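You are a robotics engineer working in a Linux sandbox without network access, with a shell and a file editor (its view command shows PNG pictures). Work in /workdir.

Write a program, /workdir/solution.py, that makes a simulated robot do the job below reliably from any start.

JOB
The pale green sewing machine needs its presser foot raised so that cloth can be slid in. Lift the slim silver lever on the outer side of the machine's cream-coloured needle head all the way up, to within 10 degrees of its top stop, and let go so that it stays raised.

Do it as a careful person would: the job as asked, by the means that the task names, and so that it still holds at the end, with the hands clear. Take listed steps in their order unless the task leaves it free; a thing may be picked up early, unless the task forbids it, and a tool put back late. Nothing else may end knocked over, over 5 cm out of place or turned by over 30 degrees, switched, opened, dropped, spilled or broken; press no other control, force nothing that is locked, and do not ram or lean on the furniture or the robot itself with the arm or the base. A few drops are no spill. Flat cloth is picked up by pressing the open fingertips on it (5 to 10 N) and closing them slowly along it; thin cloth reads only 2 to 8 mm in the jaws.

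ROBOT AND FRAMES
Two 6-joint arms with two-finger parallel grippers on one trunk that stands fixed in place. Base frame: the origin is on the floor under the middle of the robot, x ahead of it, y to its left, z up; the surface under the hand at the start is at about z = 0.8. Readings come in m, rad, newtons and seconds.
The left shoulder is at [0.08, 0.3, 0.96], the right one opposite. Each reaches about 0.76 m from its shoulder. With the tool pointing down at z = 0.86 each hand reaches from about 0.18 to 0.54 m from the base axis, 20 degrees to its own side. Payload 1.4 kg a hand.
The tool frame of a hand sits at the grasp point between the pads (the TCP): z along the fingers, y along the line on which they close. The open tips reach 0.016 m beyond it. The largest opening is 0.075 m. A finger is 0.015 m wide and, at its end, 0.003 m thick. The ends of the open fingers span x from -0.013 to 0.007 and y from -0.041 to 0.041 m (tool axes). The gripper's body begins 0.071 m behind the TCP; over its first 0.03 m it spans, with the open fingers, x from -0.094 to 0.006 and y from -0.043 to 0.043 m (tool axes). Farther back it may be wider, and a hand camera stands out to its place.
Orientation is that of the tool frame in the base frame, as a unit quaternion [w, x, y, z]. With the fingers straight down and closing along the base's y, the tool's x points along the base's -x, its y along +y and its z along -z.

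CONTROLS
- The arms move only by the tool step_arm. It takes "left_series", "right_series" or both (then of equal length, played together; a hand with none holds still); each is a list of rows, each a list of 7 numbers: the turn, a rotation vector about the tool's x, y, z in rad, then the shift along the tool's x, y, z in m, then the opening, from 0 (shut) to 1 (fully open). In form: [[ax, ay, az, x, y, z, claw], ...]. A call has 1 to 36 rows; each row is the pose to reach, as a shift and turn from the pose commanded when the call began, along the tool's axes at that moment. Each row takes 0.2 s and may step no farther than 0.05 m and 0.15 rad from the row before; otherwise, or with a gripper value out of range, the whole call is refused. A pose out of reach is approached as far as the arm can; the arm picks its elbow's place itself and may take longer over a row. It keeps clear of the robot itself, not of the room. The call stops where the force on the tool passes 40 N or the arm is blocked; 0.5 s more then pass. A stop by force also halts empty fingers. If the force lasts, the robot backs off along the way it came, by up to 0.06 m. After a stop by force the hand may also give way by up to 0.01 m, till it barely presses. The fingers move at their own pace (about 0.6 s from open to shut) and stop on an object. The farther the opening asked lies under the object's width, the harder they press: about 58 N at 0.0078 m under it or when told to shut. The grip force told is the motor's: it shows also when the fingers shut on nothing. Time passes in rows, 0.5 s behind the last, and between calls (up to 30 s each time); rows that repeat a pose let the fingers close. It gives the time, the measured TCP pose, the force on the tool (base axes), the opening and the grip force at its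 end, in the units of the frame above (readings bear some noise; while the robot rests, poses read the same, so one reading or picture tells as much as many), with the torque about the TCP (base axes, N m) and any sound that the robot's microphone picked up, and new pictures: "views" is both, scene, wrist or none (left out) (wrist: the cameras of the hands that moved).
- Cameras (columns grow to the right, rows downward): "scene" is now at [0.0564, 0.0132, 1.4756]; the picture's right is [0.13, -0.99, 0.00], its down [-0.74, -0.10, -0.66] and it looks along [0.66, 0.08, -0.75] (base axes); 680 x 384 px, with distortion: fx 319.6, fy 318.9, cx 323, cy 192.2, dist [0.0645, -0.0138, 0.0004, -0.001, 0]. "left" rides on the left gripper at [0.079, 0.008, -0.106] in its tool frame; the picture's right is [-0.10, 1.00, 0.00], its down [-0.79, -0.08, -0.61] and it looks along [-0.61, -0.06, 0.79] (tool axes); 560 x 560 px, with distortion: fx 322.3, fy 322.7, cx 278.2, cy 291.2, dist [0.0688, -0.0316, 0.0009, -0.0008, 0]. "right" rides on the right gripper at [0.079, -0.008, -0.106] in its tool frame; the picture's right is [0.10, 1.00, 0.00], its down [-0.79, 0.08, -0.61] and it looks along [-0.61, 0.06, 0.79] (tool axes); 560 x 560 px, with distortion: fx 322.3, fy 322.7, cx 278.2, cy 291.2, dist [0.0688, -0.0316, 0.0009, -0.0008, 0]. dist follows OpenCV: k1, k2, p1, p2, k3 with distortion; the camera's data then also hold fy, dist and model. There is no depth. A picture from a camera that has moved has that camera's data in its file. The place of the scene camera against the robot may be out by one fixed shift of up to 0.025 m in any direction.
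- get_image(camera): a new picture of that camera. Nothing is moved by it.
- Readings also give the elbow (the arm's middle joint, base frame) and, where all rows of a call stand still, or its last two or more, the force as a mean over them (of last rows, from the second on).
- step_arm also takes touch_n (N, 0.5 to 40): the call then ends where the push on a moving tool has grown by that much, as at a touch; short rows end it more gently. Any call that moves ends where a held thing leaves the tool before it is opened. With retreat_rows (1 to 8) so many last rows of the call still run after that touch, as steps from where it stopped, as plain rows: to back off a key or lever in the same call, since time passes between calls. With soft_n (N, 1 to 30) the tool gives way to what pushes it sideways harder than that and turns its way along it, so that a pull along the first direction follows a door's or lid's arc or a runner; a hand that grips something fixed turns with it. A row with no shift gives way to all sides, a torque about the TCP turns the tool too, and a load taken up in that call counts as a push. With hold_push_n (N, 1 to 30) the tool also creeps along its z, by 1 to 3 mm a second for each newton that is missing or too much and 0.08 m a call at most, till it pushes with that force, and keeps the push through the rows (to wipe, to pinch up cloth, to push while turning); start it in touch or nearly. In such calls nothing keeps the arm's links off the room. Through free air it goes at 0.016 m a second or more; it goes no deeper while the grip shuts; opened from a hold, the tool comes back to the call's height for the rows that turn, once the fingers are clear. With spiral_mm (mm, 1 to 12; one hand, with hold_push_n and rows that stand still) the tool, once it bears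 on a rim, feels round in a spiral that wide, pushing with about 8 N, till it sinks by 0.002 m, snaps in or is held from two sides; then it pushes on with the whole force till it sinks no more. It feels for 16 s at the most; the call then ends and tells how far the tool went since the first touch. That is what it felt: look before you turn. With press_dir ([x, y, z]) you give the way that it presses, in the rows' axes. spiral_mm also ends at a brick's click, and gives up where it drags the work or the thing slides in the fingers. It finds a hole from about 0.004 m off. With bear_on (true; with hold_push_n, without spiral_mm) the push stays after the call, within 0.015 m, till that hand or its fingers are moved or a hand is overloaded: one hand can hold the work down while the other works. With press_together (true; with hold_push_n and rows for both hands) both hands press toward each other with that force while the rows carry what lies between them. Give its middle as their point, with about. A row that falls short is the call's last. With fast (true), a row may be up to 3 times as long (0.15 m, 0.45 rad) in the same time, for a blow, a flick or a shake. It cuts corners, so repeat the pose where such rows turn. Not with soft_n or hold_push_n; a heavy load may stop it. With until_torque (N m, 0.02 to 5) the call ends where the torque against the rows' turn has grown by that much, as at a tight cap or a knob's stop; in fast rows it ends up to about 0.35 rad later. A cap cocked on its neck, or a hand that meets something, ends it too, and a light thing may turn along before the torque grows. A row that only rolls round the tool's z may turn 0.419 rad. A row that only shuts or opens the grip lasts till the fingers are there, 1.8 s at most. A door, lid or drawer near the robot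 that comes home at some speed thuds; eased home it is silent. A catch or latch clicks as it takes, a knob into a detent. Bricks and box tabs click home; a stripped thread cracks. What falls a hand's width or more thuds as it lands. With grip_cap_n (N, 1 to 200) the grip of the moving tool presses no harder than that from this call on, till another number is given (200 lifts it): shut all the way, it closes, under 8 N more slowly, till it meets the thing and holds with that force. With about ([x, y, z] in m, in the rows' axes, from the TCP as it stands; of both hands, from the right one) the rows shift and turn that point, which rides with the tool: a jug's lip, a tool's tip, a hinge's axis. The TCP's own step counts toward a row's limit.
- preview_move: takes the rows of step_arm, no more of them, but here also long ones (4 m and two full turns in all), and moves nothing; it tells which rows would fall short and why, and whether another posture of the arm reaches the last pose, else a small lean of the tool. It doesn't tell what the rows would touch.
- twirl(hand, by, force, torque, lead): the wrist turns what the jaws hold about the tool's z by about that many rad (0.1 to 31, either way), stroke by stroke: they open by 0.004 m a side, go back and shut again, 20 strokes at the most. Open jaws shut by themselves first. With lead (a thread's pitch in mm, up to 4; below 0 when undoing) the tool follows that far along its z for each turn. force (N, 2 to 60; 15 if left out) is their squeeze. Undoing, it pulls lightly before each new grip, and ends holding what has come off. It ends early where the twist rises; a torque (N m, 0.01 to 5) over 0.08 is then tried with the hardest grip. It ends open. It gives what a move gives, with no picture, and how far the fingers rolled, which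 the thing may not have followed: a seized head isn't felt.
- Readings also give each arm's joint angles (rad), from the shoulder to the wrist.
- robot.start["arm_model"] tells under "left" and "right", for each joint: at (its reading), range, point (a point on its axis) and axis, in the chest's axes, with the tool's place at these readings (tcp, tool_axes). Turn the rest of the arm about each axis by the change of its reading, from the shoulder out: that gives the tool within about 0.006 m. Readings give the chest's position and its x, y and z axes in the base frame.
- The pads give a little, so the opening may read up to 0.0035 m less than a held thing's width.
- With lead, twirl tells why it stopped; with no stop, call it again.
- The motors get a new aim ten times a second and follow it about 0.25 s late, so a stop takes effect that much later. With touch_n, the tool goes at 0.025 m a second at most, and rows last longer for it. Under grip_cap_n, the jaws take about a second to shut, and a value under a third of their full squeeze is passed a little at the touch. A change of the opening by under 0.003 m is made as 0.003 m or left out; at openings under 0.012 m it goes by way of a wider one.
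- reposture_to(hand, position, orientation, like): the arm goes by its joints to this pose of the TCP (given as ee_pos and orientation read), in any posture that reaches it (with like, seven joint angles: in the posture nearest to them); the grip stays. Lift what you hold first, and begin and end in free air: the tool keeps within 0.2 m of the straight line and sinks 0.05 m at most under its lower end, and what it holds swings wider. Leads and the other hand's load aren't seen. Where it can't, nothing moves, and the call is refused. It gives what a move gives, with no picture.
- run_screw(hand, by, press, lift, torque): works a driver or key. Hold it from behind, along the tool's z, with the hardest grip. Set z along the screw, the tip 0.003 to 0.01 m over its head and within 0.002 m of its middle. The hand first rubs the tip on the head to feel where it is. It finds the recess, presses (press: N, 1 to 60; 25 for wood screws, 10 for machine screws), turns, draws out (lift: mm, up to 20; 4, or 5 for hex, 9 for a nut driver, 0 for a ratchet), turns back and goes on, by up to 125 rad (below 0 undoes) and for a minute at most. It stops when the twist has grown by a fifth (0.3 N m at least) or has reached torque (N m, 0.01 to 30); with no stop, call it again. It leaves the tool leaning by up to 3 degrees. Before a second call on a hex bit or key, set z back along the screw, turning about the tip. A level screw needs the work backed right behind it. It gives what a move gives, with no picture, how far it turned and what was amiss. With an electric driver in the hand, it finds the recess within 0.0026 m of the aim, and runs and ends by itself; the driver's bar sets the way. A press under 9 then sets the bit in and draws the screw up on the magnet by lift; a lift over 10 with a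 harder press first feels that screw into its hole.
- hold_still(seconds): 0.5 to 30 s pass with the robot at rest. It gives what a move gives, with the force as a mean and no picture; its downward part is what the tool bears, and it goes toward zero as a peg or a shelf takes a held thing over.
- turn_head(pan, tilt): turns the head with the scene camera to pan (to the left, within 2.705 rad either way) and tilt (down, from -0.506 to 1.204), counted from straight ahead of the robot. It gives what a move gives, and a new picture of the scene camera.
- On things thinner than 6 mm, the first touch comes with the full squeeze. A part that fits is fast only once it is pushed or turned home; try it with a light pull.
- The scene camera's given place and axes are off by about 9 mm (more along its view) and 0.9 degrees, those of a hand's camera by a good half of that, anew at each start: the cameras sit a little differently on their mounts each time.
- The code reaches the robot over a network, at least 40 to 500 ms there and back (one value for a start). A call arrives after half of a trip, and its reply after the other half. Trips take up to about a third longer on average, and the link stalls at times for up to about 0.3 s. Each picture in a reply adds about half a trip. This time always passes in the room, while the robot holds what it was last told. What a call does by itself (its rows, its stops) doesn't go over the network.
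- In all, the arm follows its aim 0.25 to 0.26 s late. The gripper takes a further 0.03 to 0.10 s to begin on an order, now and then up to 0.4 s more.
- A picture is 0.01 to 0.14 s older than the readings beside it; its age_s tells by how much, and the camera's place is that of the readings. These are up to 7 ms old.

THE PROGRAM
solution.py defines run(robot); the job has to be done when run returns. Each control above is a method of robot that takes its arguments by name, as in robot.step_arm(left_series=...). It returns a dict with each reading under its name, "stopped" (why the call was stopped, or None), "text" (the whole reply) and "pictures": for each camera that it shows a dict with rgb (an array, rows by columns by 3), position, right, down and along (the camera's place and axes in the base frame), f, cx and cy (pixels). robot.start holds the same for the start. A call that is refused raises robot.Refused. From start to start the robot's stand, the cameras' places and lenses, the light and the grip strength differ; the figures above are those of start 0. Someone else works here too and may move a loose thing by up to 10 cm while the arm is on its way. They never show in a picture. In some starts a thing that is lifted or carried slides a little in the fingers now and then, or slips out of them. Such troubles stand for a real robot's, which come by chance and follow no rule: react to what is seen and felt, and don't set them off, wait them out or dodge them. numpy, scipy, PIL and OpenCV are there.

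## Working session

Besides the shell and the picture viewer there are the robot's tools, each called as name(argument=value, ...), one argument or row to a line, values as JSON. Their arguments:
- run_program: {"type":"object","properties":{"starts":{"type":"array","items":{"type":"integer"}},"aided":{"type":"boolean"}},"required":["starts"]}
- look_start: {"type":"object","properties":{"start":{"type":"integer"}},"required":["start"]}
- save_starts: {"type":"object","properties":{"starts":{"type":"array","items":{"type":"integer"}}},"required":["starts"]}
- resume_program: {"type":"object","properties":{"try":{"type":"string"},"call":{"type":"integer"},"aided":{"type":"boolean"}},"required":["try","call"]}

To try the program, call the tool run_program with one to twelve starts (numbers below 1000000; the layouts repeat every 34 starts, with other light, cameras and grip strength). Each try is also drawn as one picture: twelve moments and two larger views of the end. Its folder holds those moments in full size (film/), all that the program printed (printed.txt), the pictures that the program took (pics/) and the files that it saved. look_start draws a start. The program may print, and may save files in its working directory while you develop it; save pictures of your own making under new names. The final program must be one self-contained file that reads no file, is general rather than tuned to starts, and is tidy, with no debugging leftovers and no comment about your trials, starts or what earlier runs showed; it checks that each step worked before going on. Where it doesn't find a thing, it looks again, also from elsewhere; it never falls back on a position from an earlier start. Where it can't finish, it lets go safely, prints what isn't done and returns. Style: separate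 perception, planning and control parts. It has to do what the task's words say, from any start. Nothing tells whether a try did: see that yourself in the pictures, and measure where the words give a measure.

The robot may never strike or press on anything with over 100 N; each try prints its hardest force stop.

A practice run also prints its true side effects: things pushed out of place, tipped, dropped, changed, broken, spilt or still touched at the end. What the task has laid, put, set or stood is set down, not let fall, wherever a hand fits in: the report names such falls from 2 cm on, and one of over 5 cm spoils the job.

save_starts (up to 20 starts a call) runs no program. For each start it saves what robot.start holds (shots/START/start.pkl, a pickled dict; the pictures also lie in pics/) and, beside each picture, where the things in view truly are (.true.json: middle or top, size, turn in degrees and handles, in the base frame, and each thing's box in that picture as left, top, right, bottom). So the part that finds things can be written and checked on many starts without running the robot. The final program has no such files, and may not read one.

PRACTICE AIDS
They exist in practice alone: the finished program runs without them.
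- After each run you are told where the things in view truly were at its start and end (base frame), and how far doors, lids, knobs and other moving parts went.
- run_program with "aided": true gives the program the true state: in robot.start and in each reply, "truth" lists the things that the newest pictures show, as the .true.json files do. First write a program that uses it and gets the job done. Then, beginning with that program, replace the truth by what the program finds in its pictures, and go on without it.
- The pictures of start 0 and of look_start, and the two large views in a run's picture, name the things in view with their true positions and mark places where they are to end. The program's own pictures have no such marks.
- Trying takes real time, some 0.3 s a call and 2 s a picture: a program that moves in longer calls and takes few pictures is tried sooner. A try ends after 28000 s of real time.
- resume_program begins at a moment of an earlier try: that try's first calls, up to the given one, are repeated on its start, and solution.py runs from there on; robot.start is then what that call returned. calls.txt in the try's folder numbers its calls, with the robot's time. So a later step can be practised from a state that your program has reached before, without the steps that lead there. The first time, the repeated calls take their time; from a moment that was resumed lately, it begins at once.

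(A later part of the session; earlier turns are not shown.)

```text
truly, at the start (base frame, m): presser foot lever middle [0.725, -0.138, 0.978], turned to 60.0 degrees (shut 0.0, open 60.0); quilt block middle [0.572, -0.262, 0.801], its own corners [[0.5, -0.202, 0.801], [0.513, -0.329, 0.801], [0.641, -0.322, 0.801], [0.628, -0.194, 0.802]], 100% lying open; quilt block middle [0.567, -0.422, 0.801], its own corners [[0.488, -0.37, 0.801], [0.517, -0.495, 0.801], [0.642, -0.472, 0.801], [0.614, -0.347, 0.801]], 100% lying open; thimble middle [0.523, -0.53, 0.811], turned -90.0 degrees; wool pressing mat middle [0.638, 0.19, 0.806], turned -90.0 degrees; bobbin drawer middle [0.668, -0.29, 0.82], slid to 0.0 (shut 0.0, open 0.062); quilt block middle [0.581, -0.103, 0.801], its own corners [[0.518, -0.034, 0.801], [0.515, -0.162, 0.801], [0.642, -0.17, 0.801], [0.645, -0.042, 0.801]], 100% lying open; sewing machine switch middle [0.659, -0.5, 0.867], turned to -0.0 degrees (shut 0.0, open 44.0); sew key middle [0.693, -0.385, 1.032], slid to -0.0 (shut 0.0, open 0.004); needle bar middle [0.718, -0.188, 0.942], slid to -0.0 (shut 0.0, open 0.02); stitch dial middle [0.672, -0.48, 0.99], turned to 0.0 degrees (shut 0.0, open 120.0); sewing machine middle [0.738, -0.335, 0.946], turned -90.0 degrees; thread spool middle [0.538, -0.62, 0.822], turned -90.0 degrees; presser foot middle [0.738, -0.185, 0.893], slid to 0.011 (shut 0.0, open 0.012); thread spool middle [0.738, -0.46, 1.097], turned -90.0 degrees; handwheel middle [0.738, -0.55, 1.02], turned to -0.0 degrees (shut 0.0, open 360.0)
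truly, at the end (base frame, m): presser foot lever middle [0.712, -0.138, 1.0], turned to 0.0 degrees (shut 0.0, open 60.0); quilt block middle [0.581, -0.103, 0.801], its own corners [[0.518, -0.034, 0.801], [0.515, -0.162, 0.801], [0.642, -0.17, 0.801], [0.645, -0.042, 0.801]], 100% lying open; needle bar middle [0.718, -0.188, 0.942], slid to -0.0 (shut 0.0, open 0.02); presser foot middle [0.738, -0.185, 0.904], slid to 0.0 (shut 0.0, open 0.012); wool pressing mat middle [0.638, 0.19, 0.806], turned -90.0 degrees; quilt block middle [0.572, -0.262, 0.801], its own corners [[0.5, -0.202, 0.801], [0.513, -0.329, 0.801], [0.641, -0.322, 0.801], [0.628, -0.194, 0.802]], 100% lying open; bobbin drawer middle [0.668, -0.29, 0.82], slid to 0.0 (shut 0.0, open 0.062); sew key middle [0.693, -0.385, 1.032], slid to -0.0 (shut 0.0, open 0.004); sewing machine middle [0.738, -0.335, 0.946], turned -90.0 degrees; quilt block middle [0.567, -0.422, 0.801], its own corners [[0.488, -0.37, 0.801], [0.517, -0.495, 0.801], [0.642, -0.472, 0.801], [0.614, -0.347, 0.801]], 100% lying open; stitch dial middle [0.672, -0.48, 0.99], turned to 0.0 degrees (shut 0.0, open 120.0)
truly, parts that move: presser foot lever turns from 0 (shut) to 60 (open) degrees: 60 at the start, -0 to 60 on the way, 0 at the end; bobbin drawer slides from 0 (shut) to 62 (open) mm: 0 at the start, 0 to 0 on the way, 0 at the end; sewing machine switch turns from 0 (shut) to 44 (open) degrees: -0 at the start, -0 to -0 on the way, -0 at the end; sew key slides from 0 (shut) to 4 (open) mm: -0 at the start, -0 to -0 on the way, -0 at the end; needle bar slides from 0 (shut) to 20 (open) mm: -0 at the start, -0 to -0 on the way, -0 at the end; stitch dial turns from 0 (shut) to 120 (open) degrees: 0 at the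 start, 0 to 0 on the way, 0 at the end; presser foot slides from 0 (shut) to 12 (open) mm: 11 at the start, 0 to 11 on the way, 0 at the end; handwheel turns from 0 (shut) to 360 (open) degrees: -0 at the start, -0 to -0 on the way, 0 at the end
Done: the lever stays raised, 0 degrees from its top stop.

start 104: the program ran to its end; ended at 54 s after 38 calls; force stops 0; side effects: none; picture: runs/011_start104/film.png
truly, at the start (base frame, m): presser foot lever middle [0.725, -0.088, 0.978], turned to 60.0 degrees (shut 0.0, open 60.0); quilt block middle [0.567, -0.372, 0.801], its own corners [[0.488, -0.32, 0.801], [0.517, -0.445, 0.801], [0.642, -0.422, 0.801], [0.614, -0.297, 0.801]], 100% lying open; quilt block middle [0.572, -0.212, 0.801], its own corners [[0.5, -0.152, 0.801], [0.513, -0.279, 0.801], [0.641, -0.272, 0.801], [0.628, -0.144, 0.802]], 100% lying open; thimble middle [0.523, -0.48, 0.811], turned -90.0 degrees; wool pressing mat middle [0.638, 0.24, 0.806], turned -90.0 degrees; bobbin drawer middle [0.668, -0.24, 0.82], slid to 0.0 (shut 0.0, open 0.062); bobbin middle [0.682, -0.24, 0.826], turned -90.0 degrees; thread spool middle [0.538, -0.57, 0.822], turned -90.0 degrees; quilt block middle [0.581, -0.053, 0.801], its own corners [[0.518, 0.016, 0.801], [0.515, -0.112, 0.801], [0.642, -0.12, 0.801], [0.645, 0.008, 0.801]], 100% lying open; stitch dial middle [0.672, -0.43, 0.99], turned to 0.0 degrees (shut 0.0, open 120.0); sew key middle [0.693, -0.335, 1.032], slid to -0.0 (shut 0.0, open 0.004); sewing machine middle [0.738, -0.285, 0.946], turned -90.0 degrees; thread spool middle [0.548, -0.615, 0.822], turned -90.0 degrees; needle bar middle [0.718, -0.138, 0.942], slid to -0.0 (shut 0.0, open 0.02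); presser foot middle [0.738, -0.135, 0.893], slid to 0.011 (shut 0.0, open 0.012); thread spool middle [0.738, -0.41, 1.097], turned -90.0 degrees
truly, at the end (base frame, m): presser foot lever middle [0.713, -0.088, 1.0], turned to 0.0 degrees (shut 0.0, open 60.0); quilt block middle [0.581, -0.053, 0.801], its own corners [[0.518, 0.016, 0.801], [0.515, -0.112, 0.801], [0.642, -0.12, 0.801], [0.645, 0.008, 0.801]], 100% lying open; needle bar middle [0.718, -0.138, 0.942], slid to -0.0 (shut 0.0, open 0.02); presser foot middle [0.738, -0.135, 0.904], slid to 0.0 (shut 0.0, open 0.012); wool pressing mat middle [0.638, 0.24, 0.806], turned -90.0 degrees; quilt block middle [0.572, -0.212, 0.801], its own corners [[0.5, -0.152, 0.801], [0.513, -0.279, 0.801], [0.641, -0.272, 0.801], [0.628, -0.144, 0.802]], 100% lying open; bobbin drawer middle [0.668, -0.24, 0.82], slid to 0.0 (shut 0.0, open 0.062); sew key middle [0.693, -0.335, 1.032], slid to -0.0 (shut 0.0, open 0.004); sewing machine middle [0.738, -0.285, 0.946], turned -90.0 degrees; quilt block middle [0.567, -0.372, 0.801], its own corners [[0.488, -0.32, 0.801], [0.517, -0.445, 0.801], [0.642, -0.422, 0.801], [0.614, -0.297, 0.801]], 100% lying open; stitch dial middle [0.672, -0.43, 0.99], turned to 0.0 degrees (shut 0.0, open 120.0); thread spool middle [0.738, -0.41, 1.097], turned -90.0 degrees
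truly, parts that move: presser foot lever turns from 0 (shut) to 60 (open) degrees: 60 at the start, -0 to 60 on the way, 0 at the end; bobbin drawer slides from 0 (shut) to 62 (open) mm: 0 at the start, 0 to 0 on the way, 0 at the end; stitch dial turns from 0 (shut) to 120 (open) degrees: 0 at the start, 0 to 0 on the way, 0 at the end; sew key slides from 0 (shut) to 4 (open) mm: -0 at the start, -0 to -0 on the way, -0 at the end; needle bar slides from 0 (shut) to 20 (open) mm: -0 at the start, -0 to -0 on the way, -0 at the end; presser foot slides from 0 (shut) to 12 (open) mm: 11 at the start, 0 to 11 on the way, 0 at the end; iron heat dial turns from 0 (shut) to 270 (open) degrees: 0 at the start, 0 to 0 on the way, 0 at the end; sewing machine switch turns from 0 (shut) to 44 (open) degrees: -0 at the start, -0 to -0 on the way, -0 at the end
Done: the lever stays raised, 0 degrees from its top stop.

start 105: the program ran to its end; ended at 63 s after 35 calls; force stops 0; side effects: none; picture: runs/011_start105/film.png
truly, at the start (base frame, m): presser foot lever middle [0.675, -0.138, 0.978], turned to 60.0 degrees (shut 0.0, open 60.0); quilt block middle [0.522, -0.262, 0.801], its own corners [[0.45, -0.202, 0.801], [0.463, -0.329, 0.801], [0.591, -0.322, 0.801], [0.578, -0.194, 0.802]], 100% lying open; quilt block middle [0.517, -0.422, 0.801], its own corners [[0.438, -0.37, 0.801], [0.467, -0.495, 0.801], [0.592, -0.472, 0.801], [0.564, -0.347, 0.801]], 100% lying open; bobbin drawer middle [0.618, -0.29, 0.82], slid to 0.0 (shut 0.0, open 0.062); wool pressing mat middle [0.588, 0.19, 0.806], turned -90.0 degrees; bobbin middle [0.632, -0.29, 0.826], turned -90.0 degrees; quilt block middle [0.531, -0.103, 0.801], its own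 corners [[0.468, -0.034, 0.801], [0.465, -0.162, 0.801], [0.592, -0.17, 0.801], [0.595, -0.042, 0.801]], 100% lying open; thimble middle [0.473, -0.53, 0.811], turned -90.0 degrees; sewing machine switch middle [0.609, -0.5, 0.867], turned to -0.0 degrees (shut 0.0, open 44.0); needle bar middle [0.668, -0.188, 0.942], slid to -0.0 (shut 0.0, open 0.02); sew key middle [0.643, -0.385, 1.032], slid to -0.0 (shut 0.0, open 0.004); sewing machine middle [0.688, -0.335, 0.946], turned -90.0 degrees; stitch dial middle [0.622, -0.48, 0.99], turned to 0.0 degrees (shut 0.0, open 120.0); presser foot middle [0.688, -0.185, 0.893], slid to 0.011 (shut 0.0, open 0.012); thread spool middle [0.488, -0.62, 0.822], turned -90.0 degrees; thread spool middle [0.688, -0.46, 1.097], turned -90.0 degrees
truly, at the end (base frame, m): presser foot lever middle [0.662, -0.138, 1.0], turned to 0.0 degrees (shut 0.0, open 60.0); wool pressing mat middle [0.588, 0.19, 0.806], turned -90.0 degrees; quilt block middle [0.531, -0.103, 0.801], its own corners [[0.468, -0.034, 0.801], [0.465, -0.162, 0.801], [0.592, -0.17, 0.801], [0.595, -0.042, 0.801]], 100% lying open; needle bar middle [0.668, -0.188, 0.942], slid to -0.0 (shut 0.0, open 0.02); presser foot middle [0.688, -0.185, 0.904], slid to 0.0 (shut 0.0, open 0.012); quilt block middle [0.522, -0.262, 0.801], its own corners [[0.45, -0.202, 0.801], [0.463, -0.329, 0.801], [0.591, -0.322, 0.801], [0.578, -0.194, 0.802]], 100% lying open; bobbin drawer middle [0.618, -0.29, 0.82], slid to 0.0 (shut 0.0, open 0.062); bobbin middle [0.632, -0.29, 0.826], turned -90.0 degrees; sew key middle [0.643, -0.385, 1.032], slid to -0.0 (shut 0.0, open 0.004); sewing machine middle [0.688, -0.335, 0.946], turned -90.0 degrees; quilt block middle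 [0.517, -0.422, 0.801], its own corners [[0.438, -0.37, 0.801], [0.467, -0.495, 0.801], [0.592, -0.472, 0.801], [0.564, -0.347, 0.801]], 100% lying open
truly, parts that move: presser foot lever turns from 0 (shut) to 60 (open) degrees: 60 at the start, -0 to 60 on the way, 0 at the end; bobbin drawer slides from 0 (shut) to 62 (open) mm: 0 at the start, 0 to 0 on the way, 0 at the end; sewing machine switch turns from 0 (shut) to 44 (open) degrees: -0 at the start, -0 to -0 on the way, -0 at the end; needle bar slides from 0 (shut) to 20 (open) mm: -0 at the start, -0 to -0 on the way, -0 at the end; sew key slides from 0 (shut) to 4 (open) mm: -0 at the start, -0 to -0 on the way, -0 at the end; stitch dial turns from 0 (shut) to 120 (open) degrees: 0 at the start, 0 to 0 on the way, 0 at the end; presser foot slides from 0 (shut) to 12 (open) mm: 11 at the start, 0 to 11 on the way, 0 at the end; iron heat dial turns from 0 (shut) to 270 (open) degrees: 0 at the start, 0 to 0 on the way, 0 at the end
Done: the lever stays raised, 0 degrees from its top stop.

start 106: the program ran to its end; ended at 57 s after 36 calls; force stops 0; side effects: none; picture: runs/011_start106/film.png
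truly, at the start (base frame, m): presser foot lever middle [0.725, -0.138, 0.978], turned to 60.0 degrees (shut 0.0, open 60.0); quilt block middle [0.572, -0.262, 0.801], its own corners [[0.5, -0.202, 0.801], [0.513, -0.329, 0.801], [0.641, -0.322, 0.801], [0.628, -0.194, 0.802]], 100% lying open; quilt block middle [0.567, -0.422, 0.801], its own corners [[0.488, -0.37, 0.801], [0.517, -0.495, 0.801], [0.642, -0.472, 0.801], [0.614, -0.347, 0.801]], 100% lying open; thimble middle [0.523, -0.53, 0.811], turned -90.0 degrees; wool pressing mat middle [0.638, 0.19, 0.806], turned -90.0 degrees; bobbin drawer middle [0.668, -0.29, 0.82], slid to 0.0 (shut 0.0, open 0.062); quilt block middle [0.581, -0.103, 0.801], its own corners [[0.518, -0.034, 0.801], [0.515, -0.162, 0.801], [0.642, -0.17, 0.801], [0.645, -0.042, 0.801]], 100% lying open; sewing machine switch middle [0.659, -0.5, 0.867], turned to -0.0 degrees (shut 0.0, open 44.0); sew key middle [0.693, -0.385, 1.032], slid to -0.0 (shut 0.0, open 0.004); stitch dial middle [0.672, -0.48, 0.99], turned to 0.0 degrees (shut 0.0, open 120.0); needle bar middle [0.718, -0.188, 0.942], slid to -0.0 (shut 0.0, open 0.02); sewing machine middle [0.738, -0.335, 0.946], turned -90.0 degrees; presser foot middle [0.738, -0.185, 0.893], slid to 0.011 (shut 0.0, open 0.012); thread spool middle [0.738, -0.46, 1.097], turned -90.0 degrees; handwheel middle [0.738, -0.55, 1.02], turned to -0.0 degrees (shut 0.0, open 360.0)
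truly, at the end (base frame, m): presser foot lever middle [0.713, -0.138, 1.0], turned to 0.0 degrees (shut 0.0, open 60.0); quilt block middle [0.581, -0.103, 0.801], its own corners [[0.518, -0.034, 0.801], [0.515, -0.162, 0.801], [0.642, -0.17, 0.801], [0.645, -0.042, 0.801]], 100% lying open; needle bar middle [0.718, -0.188, 0.942], slid to -0.0 (shut 0.0, open 0.02); wool pressing mat middle [0.638, 0.19, 0.806], turned -90.0 degrees; presser foot middle [0.738, -0.185, 0.904], slid to 0.0 (shut 0.0, open 0.012); quilt block middle [0.572, -0.262, 0.801], its own corners [[0.5, -0.202, 0.801], [0.513, -0.329, 0.801], [0.641, -0.322, 0.801], [0.628, -0.194, 0.802]], 100% lying open; bobbin drawer middle [0.668, -0.29, 0.82], slid to 0.0 (shut 0.0, open 0.062); bobbin middle [0.682, -0.29, 0.826], turned -90.0 degrees; sew key middle [0.693, -0.385, 1.032], slid to -0.0 (shut 0.0, open 0.004); sewing machine middle [0.738, -0.335, 0.946], turned -90.0 degrees; quilt block middle [0.567, -0.422, 0.801], its own corners [[0.488, -0.37, 0.801], [0.517, -0.495, 0.801], [0.642, -0.472, 0.801], [0.614, -0.347, 0.801]], 100% lying open
truly, parts that move: presser foot lever turns from 0 (shut) to 60 (open) degrees: 60 at the start, -0 to 60 on the way, 0 at the end; bobbin drawer slides from 0 (shut) to 62 (open) mm: 0 at the start, 0 to 0 on the way, 0 at the end; sewing machine switch turns from 0 (shut) to 44 (open) degrees: -0 at the start, -0 to -0 on the way, -0 at the end; sew key slides from 0 (shut) to 4 (open) mm: -0 at the start, -0 to -0 on the way, -0 at the end; stitch dial turns from 0 (shut) to 120 (open) degrees: 0 at the start, 0 to 0 on the way, 0 at the end; needle bar slides from 0 (shut) to 20 (open) mm: -0 at the start, -0 to -0 on the way, -0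 at the end; presser foot slides from 0 (shut) to 12 (open) mm: 11 at the start, 0 to 11 on the way, 0 at the end; handwheel turns from 0 (shut) to 360 (open) degrees: -0 at the start, -0 to -0 on the way, -0 at the end
Done: the lever stays raised, 0 degrees from its top stop.

start 107: the program ran to its end; ended at 60 s after 39 calls; force stops 0; side effects: none; picture: runs/011_start107/film.png
truly, at the start (base frame, m): presser foot lever middle [0.725, -0.088, 0.978], turned to 60.0 degrees (shut 0.0, open 60.0); quilt block middle [0.567, -0.372, 0.801], its own corners [[0.488, -0.32, 0.801], [0.517, -0.445, 0.801], [0.642, -0.422, 0.801], [0.614, -0.297, 0.801]], 100% lying open; quilt block middle [0.572, -0.212, 0.801], its own corners [[0.5, -0.152, 0.801], [0.513, -0.279, 0.801], [0.641, -0.272, 0.801], [0.628, -0.144, 0.802]], 100% lying open; thimble middle [0.523, -0.48, 0.811], turned -90.0 degrees; wool pressing mat middle [0.638, 0.24, 0.806], turned -90.0 degrees; bobbin drawer middle [0.668, -0.24, 0.82], slid to 0.0 (shut 0.0, open 0.062); bobbin middle [0.682, -0.24, 0.826], turned -90.0 degrees; thread spool middle [0.538, -0.57, 0.822], turned -90.0 degrees; quilt block middle [0.581, -0.053, 0.801], its own corners [[0.518, 0.016, 0.801], [0.515, -0.112, 0.801], [0.642, -0.12, 0.801], [0.645, 0.008, 0.801]], 100% lying open; stitch dial middle [0.672, -0.43, 0.99], turned to 0.0 degrees (shut 0.0, open 120.0); sew key middle [0.693, -0.335, 1.032], slid to -0.0 (shut 0.0, open 0.004); sewing machine middle [0.738, -0.285, 0.946], turned -90.0 degrees; needle bar middle [0.718, -0.138, 0.942], slid to -0.0 (shut 0.0, open 0.02); presser foot middle [0.738, -0.135, 0.893], slid to 0.011 (shut 0.0, open 0.012); thread spool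 middle [0.738, -0.41, 1.097], turned -90.0 degrees; coat button middle [0.696, -0.602, 0.806], turned -95.0 degrees
truly, at the end (base frame, m): presser foot lever middle [0.713, -0.088, 1.0], turned to 0.0 degrees (shut 0.0, open 60.0); quilt block middle [0.581, -0.053, 0.801], its own corners [[0.518, 0.016, 0.801], [0.515, -0.112, 0.801], [0.642, -0.12, 0.801], [0.645, 0.008, 0.801]], 100% lying open; needle bar middle [0.718, -0.138, 0.942], slid to -0.0 (shut 0.0, open 0.02); wool pressing mat middle [0.638, 0.24, 0.806], turned -90.0 degrees; presser foot middle [0.738, -0.135, 0.904], slid to 0.0 (shut 0.0, open 0.012); quilt block middle [0.572, -0.212, 0.801], its own corners [[0.5, -0.152, 0.801], [0.513, -0.279, 0.801], [0.641, -0.272, 0.801], [0.628, -0.144, 0.802]], 100% lying open; bobbin drawer middle [0.668, -0.24, 0.82], slid to 0.0 (shut 0.0, open 0.062); sew key middle [0.693, -0.335, 1.032], slid to -0.0 (shut 0.0, open 0.004); sewing machine middle [0.738, -0.285, 0.946], turned -90.0 degrees; quilt block middle [0.567, -0.372, 0.801], its own corners [[0.488, -0.32, 0.801], [0.517, -0.445, 0.801], [0.642, -0.422, 0.801], [0.614, -0.297, 0.801]], 100% lying open
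truly, parts that move: presser foot lever turns from 0 (shut) to 60 (open) degrees: 60 at the start, -0 to 60 on the way, 0 at the end; bobbin drawer slides from 0 (shut) to 62 (open) mm: 0 at the start, 0 to 0 on the way, 0 at the end; stitch dial turns from 0 (shut) to 120 (open) degrees: 0 at the start, 0 to 0 on the way, 0 at the end; sew key slides from 0 (shut) to 4 (open) mm: -0 at the start, -0 to -0 on the way, -0 at the end; needle bar slides from 0 (shut) to 20 (open) mm: -0 at the start, -0 to -0 on the way, -0 at the end; presser foot slides from 0 (shut) to 12 (open) mm: 11 at the start, 0 to 11 on the way, 0 at the end; iron heat dial turns from 0 (shut) to 270 (open) degrees: 0 at the start, 0 to 0 on the way, 0 at the end; sewing machine switch turns from 0 (shut) to 44 (open) degrees: -0 at the start, -0 to -0 on the way, -0 at the end
Done: the lever stays raised, 0 degrees from its top stop.

start 108: the program ran to its end; ended at 54 s after 38 calls; force stops 0; side effects: none; picture: runs/011_start108/film.png
truly, at the start (base frame, m): presser foot lever middle [0.675, -0.138, 0.978], turned to 60.0 degrees (shut 0.0, open 60.0); quilt block middle [0.522, -0.262, 0.801], its own corners [[0.45, -0.202, 0.801], [0.463, -0.329, 0.801], [0.591, -0.322, 0.801], [0.578, -0.194, 0.802]], 100% lying open; quilt block middle [0.517, -0.422, 0.801], its own corners [[0.438, -0.37, 0.801], [0.467, -0.495, 0.801], [0.592, -0.472, 0.801], [0.564, -0.347, 0.801]], 100% lying open; bobbin drawer middle [0.618, -0.29, 0.82], slid to 0.0 (shut 0.0, open 0.062); wool pressing mat middle [0.588, 0.19, 0.806], turned -90.0 degrees; bobbin middle [0.632, -0.29, 0.826], turned -90.0 degrees; quilt block middle [0.531, -0.103, 0.801], its own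 corners [[0.468, -0.034, 0.801], [0.465, -0.162, 0.801], [0.592, -0.17, 0.801], [0.595, -0.042, 0.801]], 100% lying open; thimble middle [0.473, -0.53, 0.811], turned -90.0 degrees; sewing machine switch middle [0.609, -0.5, 0.867], turned to -0.0 degrees (shut 0.0, open 44.0); needle bar middle [0.668, -0.188, 0.942], slid to -0.0 (shut 0.0, open 0.02); sew key middle [0.643, -0.385, 1.032], slid to -0.0 (shut 0.0, open 0.004); sewing machine middle [0.688, -0.335, 0.946], turned -90.0 degrees; stitch dial middle [0.622, -0.48, 0.99], turned to 0.0 degrees (shut 0.0, open 120.0); presser foot middle [0.688, -0.185, 0.893], slid to 0.011 (shut 0.0, open 0.012); thread spool middle [0.688, -0.46, 1.097], turned -90.0 degrees; handwheel middle [0.688, -0.55, 1.02], turned to -0.0 degrees (shut 0.0, open 360.0)
truly, at the end (base frame, m): presser foot lever middle [0.662, -0.138, 1.0], turned to 0.0 degrees (shut 0.0, open 60.0); quilt block middle [0.531, -0.103, 0.801], its own corners [[0.468, -0.034, 0.801], [0.465, -0.162, 0.801], [0.592, -0.17, 0.801], [0.595, -0.042, 0.801]], 100% lying open; needle bar middle [0.668, -0.188, 0.942], slid to -0.0 (shut 0.0, open 0.02); wool pressing mat middle [0.588, 0.19, 0.806], turned -90.0 degrees; presser foot middle [0.688, -0.185, 0.904], slid to 0.0 (shut 0.0, open 0.012); quilt block middle [0.522, -0.262, 0.801], its own corners [[0.45, -0.202, 0.801], [0.463, -0.329, 0.801], [0.591, -0.322, 0.801], [0.578, -0.194, 0.802]], 100% lying open; bobbin drawer middle [0.618, -0.29, 0.82], slid to 0.0 (shut 0.0, open 0.062); sew key middle [0.643, -0.385, 1.032], slid to -0.0 (shut 0.0, open 0.004); sewing machine middle [0.688, -0.335, 0.946], turned -90.0 degrees; quilt block middle [0.517, -0.422, 0.801], its own corners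 [[0.438, -0.37, 0.801], [0.467, -0.495, 0.801], [0.592, -0.472, 0.801], [0.564, -0.347, 0.801]], 100% lying open; stitch dial middle [0.622, -0.48, 0.99], turned to 0.0 degrees (shut 0.0, open 120.0); thread spool middle [0.688, -0.46, 1.097], turned -90.0 degrees
truly, parts that move: presser foot lever turns from 0 (shut) to 60 (open) degrees: 60 at the start, -0 to 60 on the way, 0 at the end; bobbin drawer slides from 0 (shut) to 62 (open) mm: 0 at the start, 0 to 0 on the way, 0 at the end; sewing machine switch turns from 0 (shut) to 44 (open) degrees: -0 at the start, -0 to -0 on the way, -0 at the end; needle bar slides from 0 (shut) to 20 (open) mm: -0 at the start, -0 to -0 on the way, -0 at the end; sew key slides from 0 (shut) to 4 (open) mm: -0 at the start, -0 to -0 on the way, -0 at the end; stitch dial turns from 0 (shut) to 120 (open) degrees: 0 at the start, 0 to 0 on the way, 0 at the end; presser foot slides from 0 (shut) to 12 (open) mm: 11 at the start, 0 to 11 on the way, 0 at the end; handwheel turns from 0 (shut) to 360 (open) degrees: -0 at the start, -0 to -0 on the way, -0 at the end
Done: the lever stays raised, 0 degrees from its top stop.

start 109: the program ran to its end; ended at 47 s after 36 calls; force stops 0; side effects: none; picture: runs/011_start109/film.png
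truly, at the start (base frame, m): presser foot lever middle [0.725, -0.138, 0.978], turned to 60.0 degrees (shut 0.0, open 60.0); quilt block middle [0.572, -0.262, 0.801], its own corners [[0.5, -0.202, 0.801], [0.513, -0.329, 0.801], [0.641, -0.322, 0.801], [0.628, -0.194, 0.802]], 100% lying open; quilt block middle [0.567, -0.422, 0.801], its own corners [[0.488, -0.37, 0.801], [0.517, -0.495, 0.801], [0.642, -0.472, 0.801], [0.614, -0.347, 0.801]], 100% lying open; thimble middle [0.523, -0.53, 0.811], turned -90.0 degrees; wool pressing mat middle [0.638, 0.19, 0.806], turned -90.0 degrees; bobbin drawer middle [0.668, -0.29, 0.82], slid to 0.0 (shut 0.0, open 0.062); quilt block middle [0.581, -0.103, 0.801], its own corners [[0.518, -0.034, 0.801], [0.515, -0.162, 0.801], [0.642, -0.17, 0.801], [0.645, -0.042, 0.801]], 100% lying open; sewing machine switch middle [0.659, -0.5, 0.867], turned to -0.0 degrees (shut 0.0, open 44.0); sew key middle [0.693, -0.385, 1.032], slid to -0.0 (shut 0.0, open 0.004); needle bar middle [0.718, -0.188, 0.942], slid to -0.0 (shut 0.0, open 0.02); stitch dial middle [0.672, -0.48, 0.99], turned to 0.0 degrees (shut 0.0, open 120.0); sewing machine middle [0.738, -0.335, 0.946], turned -90.0 degrees; presser foot middle [0.738, -0.185, 0.893], slid to 0.011 (shut 0.0, open 0.012); thread spool middle [0.738, -0.46, 1.097], turned -90.0 degrees; handwheel middle [0.738, -0.55, 1.02], turned to -0.0 degrees (shut 0.0, open 360.0)
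truly, at the end (base frame, m): presser foot lever middle [0.712, -0.138, 1.0], turned to 0.0 degrees (shut 0.0, open 60.0); quilt block middle [0.581, -0.103, 0.801], its own corners [[0.518, -0.034, 0.801], [0.515, -0.162, 0.801], [0.642, -0.17, 0.801], [0.645, -0.042, 0.801]], 100% lying open; needle bar middle [0.718, -0.188, 0.942], slid to -0.0 (shut 0.0, open 0.02); presser foot middle [0.738, -0.185, 0.904], slid to 0.0 (shut 0.0, open 0.012); wool pressing mat middle [0.638, 0.19, 0.806], turned -90.0 degrees; quilt block middle [0.572, -0.262, 0.801], its own corners [[0.5, -0.202, 0.801], [0.513, -0.329, 0.801], [0.641, -0.322, 0.801], [0.628, -0.194, 0.802]], 100% lying open; bobbin drawer middle [0.668, -0.29, 0.82], slid to 0.0 (shut 0.0, open 0.062); sew key middle [0.693, -0.385, 1.032], slid to -0.0 (shut 0.0, open 0.004); sewing machine middle [0.738, -0.335, 0.946], turned -90.0 degrees; quilt block middle [0.567, -0.422, 0.801], its own corners [[0.488, -0.37, 0.801], [0.517, -0.495, 0.801], [0.642, -0.472, 0.801], [0.614, -0.347, 0.801]], 100% lying open; iron heat dial middle [0.898, 0.205, 0.879], turned to 0.0 degrees (shut 0.0, open 270.0); stitch dial middle [0.672, -0.48, 0.99], turned to 0.0 degrees (shut 0.0, open 120.0)
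truly, parts that move: presser foot lever turns from 0 (shut) to 60 (open) degrees: 60 at the start, -0 to 60 on the way, 0 at the end; bobbin drawer slides from 0 (shut) to 62 (open) mm: 0 at the start, 0 to 0 on the way, 0 at the end; sewing machine switch turns from 0 (shut) to 44 (open) degrees: -0 at the start, -0 to -0 on the way, -0 at the end; sew key slides from 0 (shut) to 4 (open) mm: -0 at the start, -0 to -0 on the way, -0 at the end; needle bar slides from 0 (shut) to 20 (open) mm: -0 at the start, -0 to -0 on the way, -0 at the end; stitch dial turns from 0 (shut) to 120 (open) degrees: 0 at the start, 0 to 0 on the way, 0 at the end; presser foot slides from 0 (shut) to 12 (open) mm: 11 at the start, 0 to 11 on the way, 0 at the end; handwheel turns from 0 (shut) to 360 (open) degrees: -0 at the start, -0 to -0 on the way, -0 at the end
Done: the lever stays raised, 0 degrees from its top stop.

start 110: the program ran to its end; ended at 51 s after 36 calls; force stops 0; side effects: none; picture: runs/011_start110/film.png
truly, at the start (base frame, m): presser foot lever middle [0.725, -0.088, 0.978], turned to 60.0 degrees (shut 0.0, open 60.0); quilt block middle [0.567, -0.372, 0.801], its own corners [[0.488, -0.32, 0.801], [0.517, -0.445, 0.801], [0.642, -0.422, 0.801], [0.614, -0.297, 0.801]], 100% lying open; quilt block middle [0.572, -0.212, 0.801], its own corners [[0.5, -0.152, 0.801], [0.513, -0.279, 0.801], [0.641, -0.272, 0.801], [0.628, -0.144, 0.802]], 100% lying open; thimble middle [0.523, -0.48, 0.811], turned -90.0 degrees; wool pressing mat middle [0.638, 0.24, 0.806], turned -90.0 degrees; bobbin drawer middle [0.668, -0.24, 0.82], slid to 0.0 (shut 0.0, open 0.062); sewing machine switch middle [0.659, -0.45, 0.867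], turned to -0.0 degrees (shut 0.0, open 44.0); thread spool middle [0.538, -0.57, 0.822], turned -90.0 degrees; quilt block middle [0.581, -0.053, 0.801], its own corners [[0.518, 0.016, 0.801], [0.515, -0.112, 0.801], [0.642, -0.12, 0.801], [0.645, 0.008, 0.801]], 100% lying open; stitch dial middle [0.672, -0.43, 0.99], turned to 0.0 degrees (shut 0.0, open 120.0); sew key middle [0.693, -0.335, 1.032], slid to -0.0 (shut 0.0, open 0.004); sewing machine middle [0.738, -0.285, 0.946], turned -90.0 degrees; needle bar middle [0.718, -0.138, 0.942], slid to -0.0 (shut 0.0, open 0.02); presser foot middle [0.738, -0.135, 0.893], slid to 0.011 (shut 0.0, open 0.012); thread spool middle [0.738, -0.41, 1.097], turned -90.0 degrees; handwheel middle [0.738, -0.5, 1.02], turned to -0.0 degrees (shut 0.0, open 360.0)
truly, at the end (base frame, m): presser foot lever middle [0.713, -0.088, 1.0], turned to 0.0 degrees (shut 0.0, open 60.0); quilt block middle [0.581, -0.053, 0.801], its own corners [[0.518, 0.016, 0.801], [0.515, -0.112, 0.801], [0.642, -0.12, 0.801], [0.645, 0.008, 0.801]], 100% lying open; needle bar middle [0.718, -0.138, 0.942], slid to -0.0 (shut 0.0, open 0.02); presser foot middle [0.738, -0.135, 0.904], slid to 0.0 (shut 0.0, open 0.012); wool pressing mat middle [0.638, 0.24, 0.806], turned -90.0 degrees; quilt block middle [0.572, -0.212, 0.801], its own corners [[0.5, -0.152, 0.801], [0.513, -0.279, 0.801], [0.641, -0.272, 0.801], [0.628, -0.144, 0.802]], 100% lying open; bobbin drawer middle [0.668, -0.24, 0.82], slid to 0.0 (shut 0.0, open 0.062); sew key middle [0.693, -0.335, 1.032], slid to -0.0 (shut 0.0, open 0.004); sewing machine middle [0.738, -0.285, 0.946], turned -90.0 degrees; quilt block middle [0.567, -0.372, 0.801], its own corners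 [[0.488, -0.32, 0.801], [0.517, -0.445, 0.801], [0.642, -0.422, 0.801], [0.614, -0.297, 0.801]], 100% lying open; stitch dial middle [0.672, -0.43, 0.99], turned to 0.0 degrees (shut 0.0, open 120.0)
truly, parts that move: presser foot lever turns from 0 (shut) to 60 (open) degrees: 60 at the start, -0 to 60 on the way, 0 at the end; bobbin drawer slides from 0 (shut) to 62 (open) mm: 0 at the start, 0 to 0 on the way, 0 at the end; sewing machine switch turns from 0 (shut) to 44 (open) degrees: -0 at the start, -0 to -0 on the way, -0 at the end; stitch dial turns from 0 (shut) to 120 (open) degrees: 0 at the start, 0 to 0 on the way, 0 at the end; sew key slides from 0 (shut) to 4 (open) mm: -0 at the start, -0 to -0 on the way, -0 at the end; needle bar slides from 0 (shut) to 20 (open) mm: -0 at the start, -0 to -0 on the way, -0 at the end; presser foot slides from 0 (shut) to 12 (open) mm: 11 at the start, 0 to 11 on the way, 0 at the end; handwheel turns from 0 (shut) to 360 (open) degrees: -0 at the start, -0 to -0 on the way, 0 at the end
Done: the lever stays raised, 0 degrees from its top stop.

start 111: the program ran to its end; ended at 78 s after 44 calls; force stops 0; side effects: none; picture: runs/011_start111/film.png
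truly, at the start (base frame, m): presser foot lever middle [0.675, -0.138, 0.978], turned to 60.0 degrees (shut 0.0, open 60.0); quilt block middle [0.522, -0.262, 0.801], its own corners [[0.45, -0.202, 0.801], [0.463, -0.329, 0.801], [0.591, -0.322, 0.801], [0.578, -0.194, 0.802]], 100% lying open; quilt block middle [0.517, -0.422, 0.801], its own corners [[0.438, -0.37, 0.801], [0.467, -0.495, 0.801], [0.592, -0.472, 0.801], [0.564, -0.347, 0.801]], 100% lying open; bobbin drawer middle [0.618, -0.29, 0.82], slid to 0.0 (shut 0.0, open 0.062); wool pressing mat middle [0.588, 0.19, 0.806], turned -90.0 degrees; bobbin middle [0.632, -0.29, 0.826], turned -90.0 degrees; quilt block middle [0.531, -0.103, 0.801], its own corners [[0.468, -0.034, 0.801], [0.465, -0.162, 0.801], [0.592, -0.17, 0.801], [0.595, -0.042, 0.801]], 100% lying open; thimble middle [0.473, -0.53, 0.811], turned -90.0 degrees; needle bar middle [0.668, -0.188, 0.942], slid to -0.0 (shut 0.0, open 0.02); sew key middle [0.643, -0.385, 1.032], slid to -0.0 (shut 0.0, open 0.004); sewing machine middle [0.688, -0.335, 0.946], turned -90.0 degrees; stitch dial middle [0.622, -0.48, 0.99], turned to 0.0 degrees (shut 0.0, open 120.0); presser foot middle [0.688, -0.185, 0.893], slid to 0.011 (shut 0.0, open 0.012); thread spool middle [0.488, -0.62, 0.822], turned -90.0 degrees; thread spool middle [0.498, -0.665, 0.822], turned -90.0 degrees; thread spool middle [0.688, -0.46, 1.097], turned -90.0 degrees
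truly, at the end (base frame, m): presser foot lever middle [0.662, -0.138, 1.0], turned to 0.0 degrees (shut 0.0, open 60.0); wool pressing mat middle [0.588, 0.19, 0.806], turned -90.0 degrees; quilt block middle [0.531, -0.103, 0.801], its own corners [[0.468, -0.034, 0.801], [0.465, -0.162, 0.801], [0.592, -0.17, 0.801], [0.595, -0.042, 0.801]], 100% lying open; needle bar middle [0.668, -0.188, 0.942], slid to -0.0 (shut 0.0, open 0.02); presser foot middle [0.688, -0.185, 0.904], slid to 0.0 (shut 0.0, open 0.012); quilt block middle [0.522, -0.262, 0.801], its own corners [[0.45, -0.202, 0.801], [0.463, -0.329, 0.801], [0.591, -0.322, 0.801], [0.578, -0.194, 0.802]], 100% lying open; bobbin drawer middle [0.618, -0.29, 0.82], slid to 0.0 (shut 0.0, open 0.062); sew key middle [0.643, -0.385, 1.032], slid to -0.0 (shut 0.0, open 0.004); sewing machine middle [0.688, -0.335, 0.946], turned -90.0 degrees; quilt block middle [0.517, -0.422, 0.801], its own corners [[0.438, -0.37, 0.801], [0.467, -0.495, 0.801], [0.592, -0.472, 0.801], [0.564, -0.347, 0.801]], 100% lying open
truly, parts that move: presser foot lever turns from 0 (shut) to 60 (open) degrees: 60 at the start, -0 to 60 on the way, 0 at the end; bobbin drawer slides from 0 (shut) to 62 (open) mm: 0 at the start, 0 to 0 on the way, 0 at the end; needle bar slides from 0 (shut) to 20 (open) mm: -0 at the start, -0 to -0 on the way, -0 at the end; sew key slides from 0 (shut) to 4 (open) mm: -0 at the start, -0 to -0 on the way, -0 at the end; stitch dial turns from 0 (shut) to 120 (open) degrees: 0 at the start, 0 to 0 on the way, 0 at the end; presser foot slides from 0 (shut) to 12 (open) mm: 11 at the start, 0 to 11 on the way, 0 at the end; handwheel turns from 0 (shut) to 360 (open) degrees: -0 at the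 start, -0 to -0 on the way, -0 at the end; iron heat dial turns from 0 (shut) to 270 (open) degrees: 0 at the start, 0 to 0 on the way, 0 at the end
Done: the lever stays raised, 0 degrees from its top stop.
```

View /workdir/runs/011_start111/film.png

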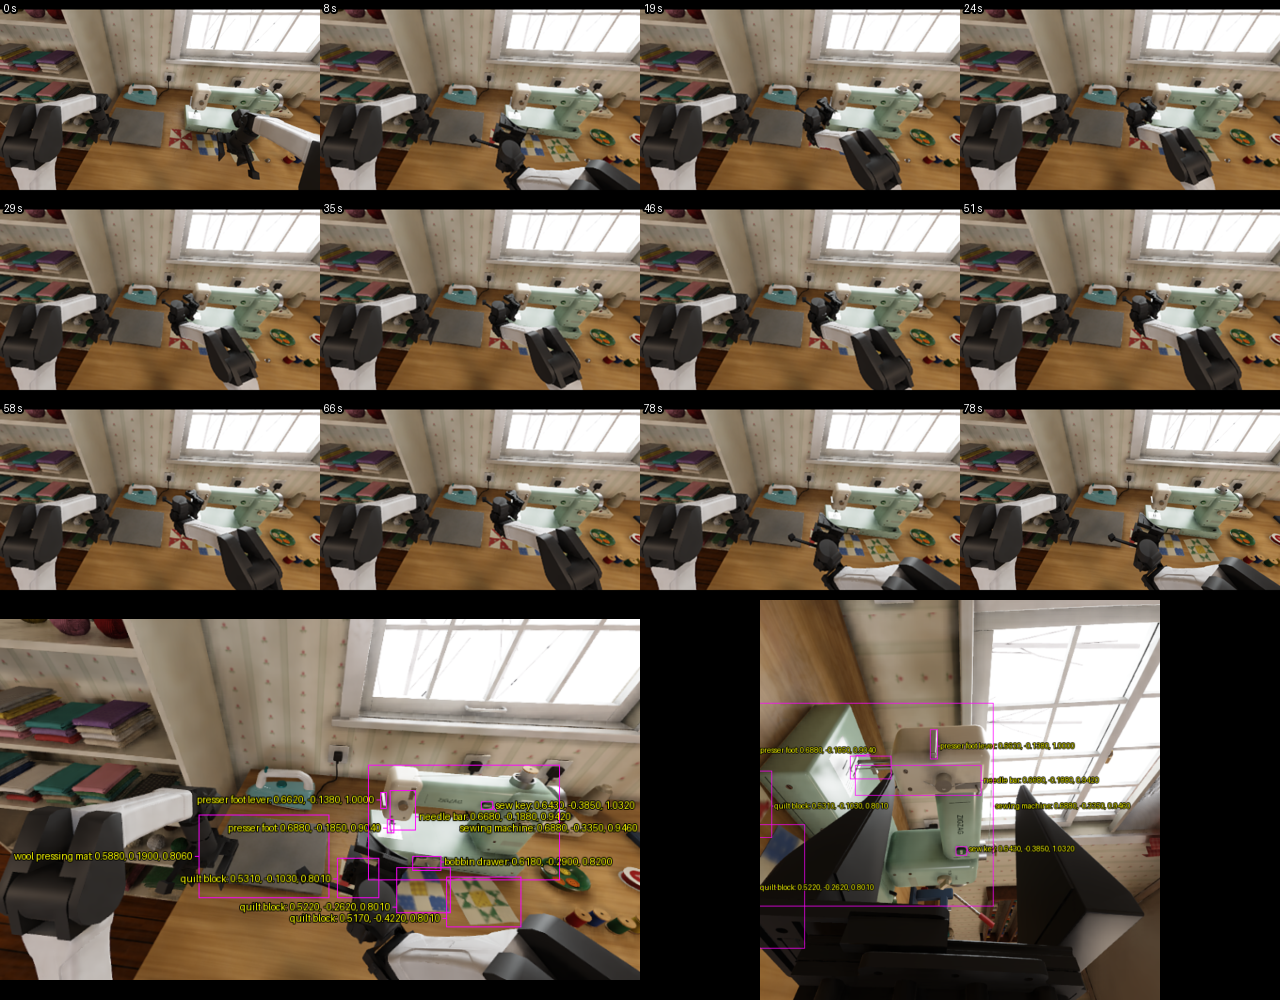

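```bash
cd /workdir/runs; cat 011_start111/calls.txt | cut -c1-200; for d in 011_start1*; do echo $d $(cat $d/printed.txt | tr '\n' ' '); done
```

```text
1 2.6 s step_arm
2 8.2 s step_arm
3 9.4 s step_arm
4 12.8 s step_arm
5 14.0 s step_arm
6 16.6 s step_arm
7 17.8 s step_arm
8 19.1 s preview_move
9 20.7 s step_arm
10 21.9 s step_arm
11 23.1 s step_arm
12 24.3 s step_arm
13 26.7 s step_arm
14 28.1 s step_arm
15 29.4 s step_arm
16 30.6 s step_arm
17 31.8 s step_arm
18 34.0 s step_arm
19 35.2 s step_arm
20 36.4 s step_arm
21 37.8 s step_arm
22 39.2 s step_arm
23 40.4 s step_arm
24 41.5 s step_arm
25 42.9 s step_arm
26 44.3 s step_arm
27 45.5 s step_arm
28 47.8 s step_arm
29 49.0 s step_arm
30 51.2 s step_arm
31 52.3 s step_arm
32 54.5 s step_arm
33 55.7 s step_arm
34 57.8 s step_arm
35 59.0 s step_arm
36 61.2 s step_arm
37 62.4 s step_arm
38 65.8 s step_arm
39 67.6 s step_arm
40 70.6 s hold_still
41 72.2 s step_arm
42 73.4 s step_arm
43 76.0 s step_arm
44 77.8 s step_arm
011_start100 Done: the lever stays raised, 0 degrees from its top stop.
011_start101 Done: the lever stays raised, 0 degrees from its top stop.
011_start102 Done: the lever stays raised, 1 degrees from its top stop.
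011_start103 Done: the lever stays raised, 0 degrees from its top stop.
011_start104 Done: the lever stays raised, 0 degrees from its top stop.
011_start105 Done: the lever stays raised, 0 degrees from its top stop.
011_start106 Done: the lever stays raised, 0 degrees from its top stop.
011_start107 Done: the lever stays raised, 0 degrees from its top stop.
011_start108 Done: the lever stays raised, 0 degrees from its top stop.
011_start109 Done: the lever stays raised, 0 degrees from its top stop.
011_start110 Done: the lever stays raised, 0 degrees from its top stop.
011_start111 Done: the lever stays raised, 0 degrees from its top stop.
```

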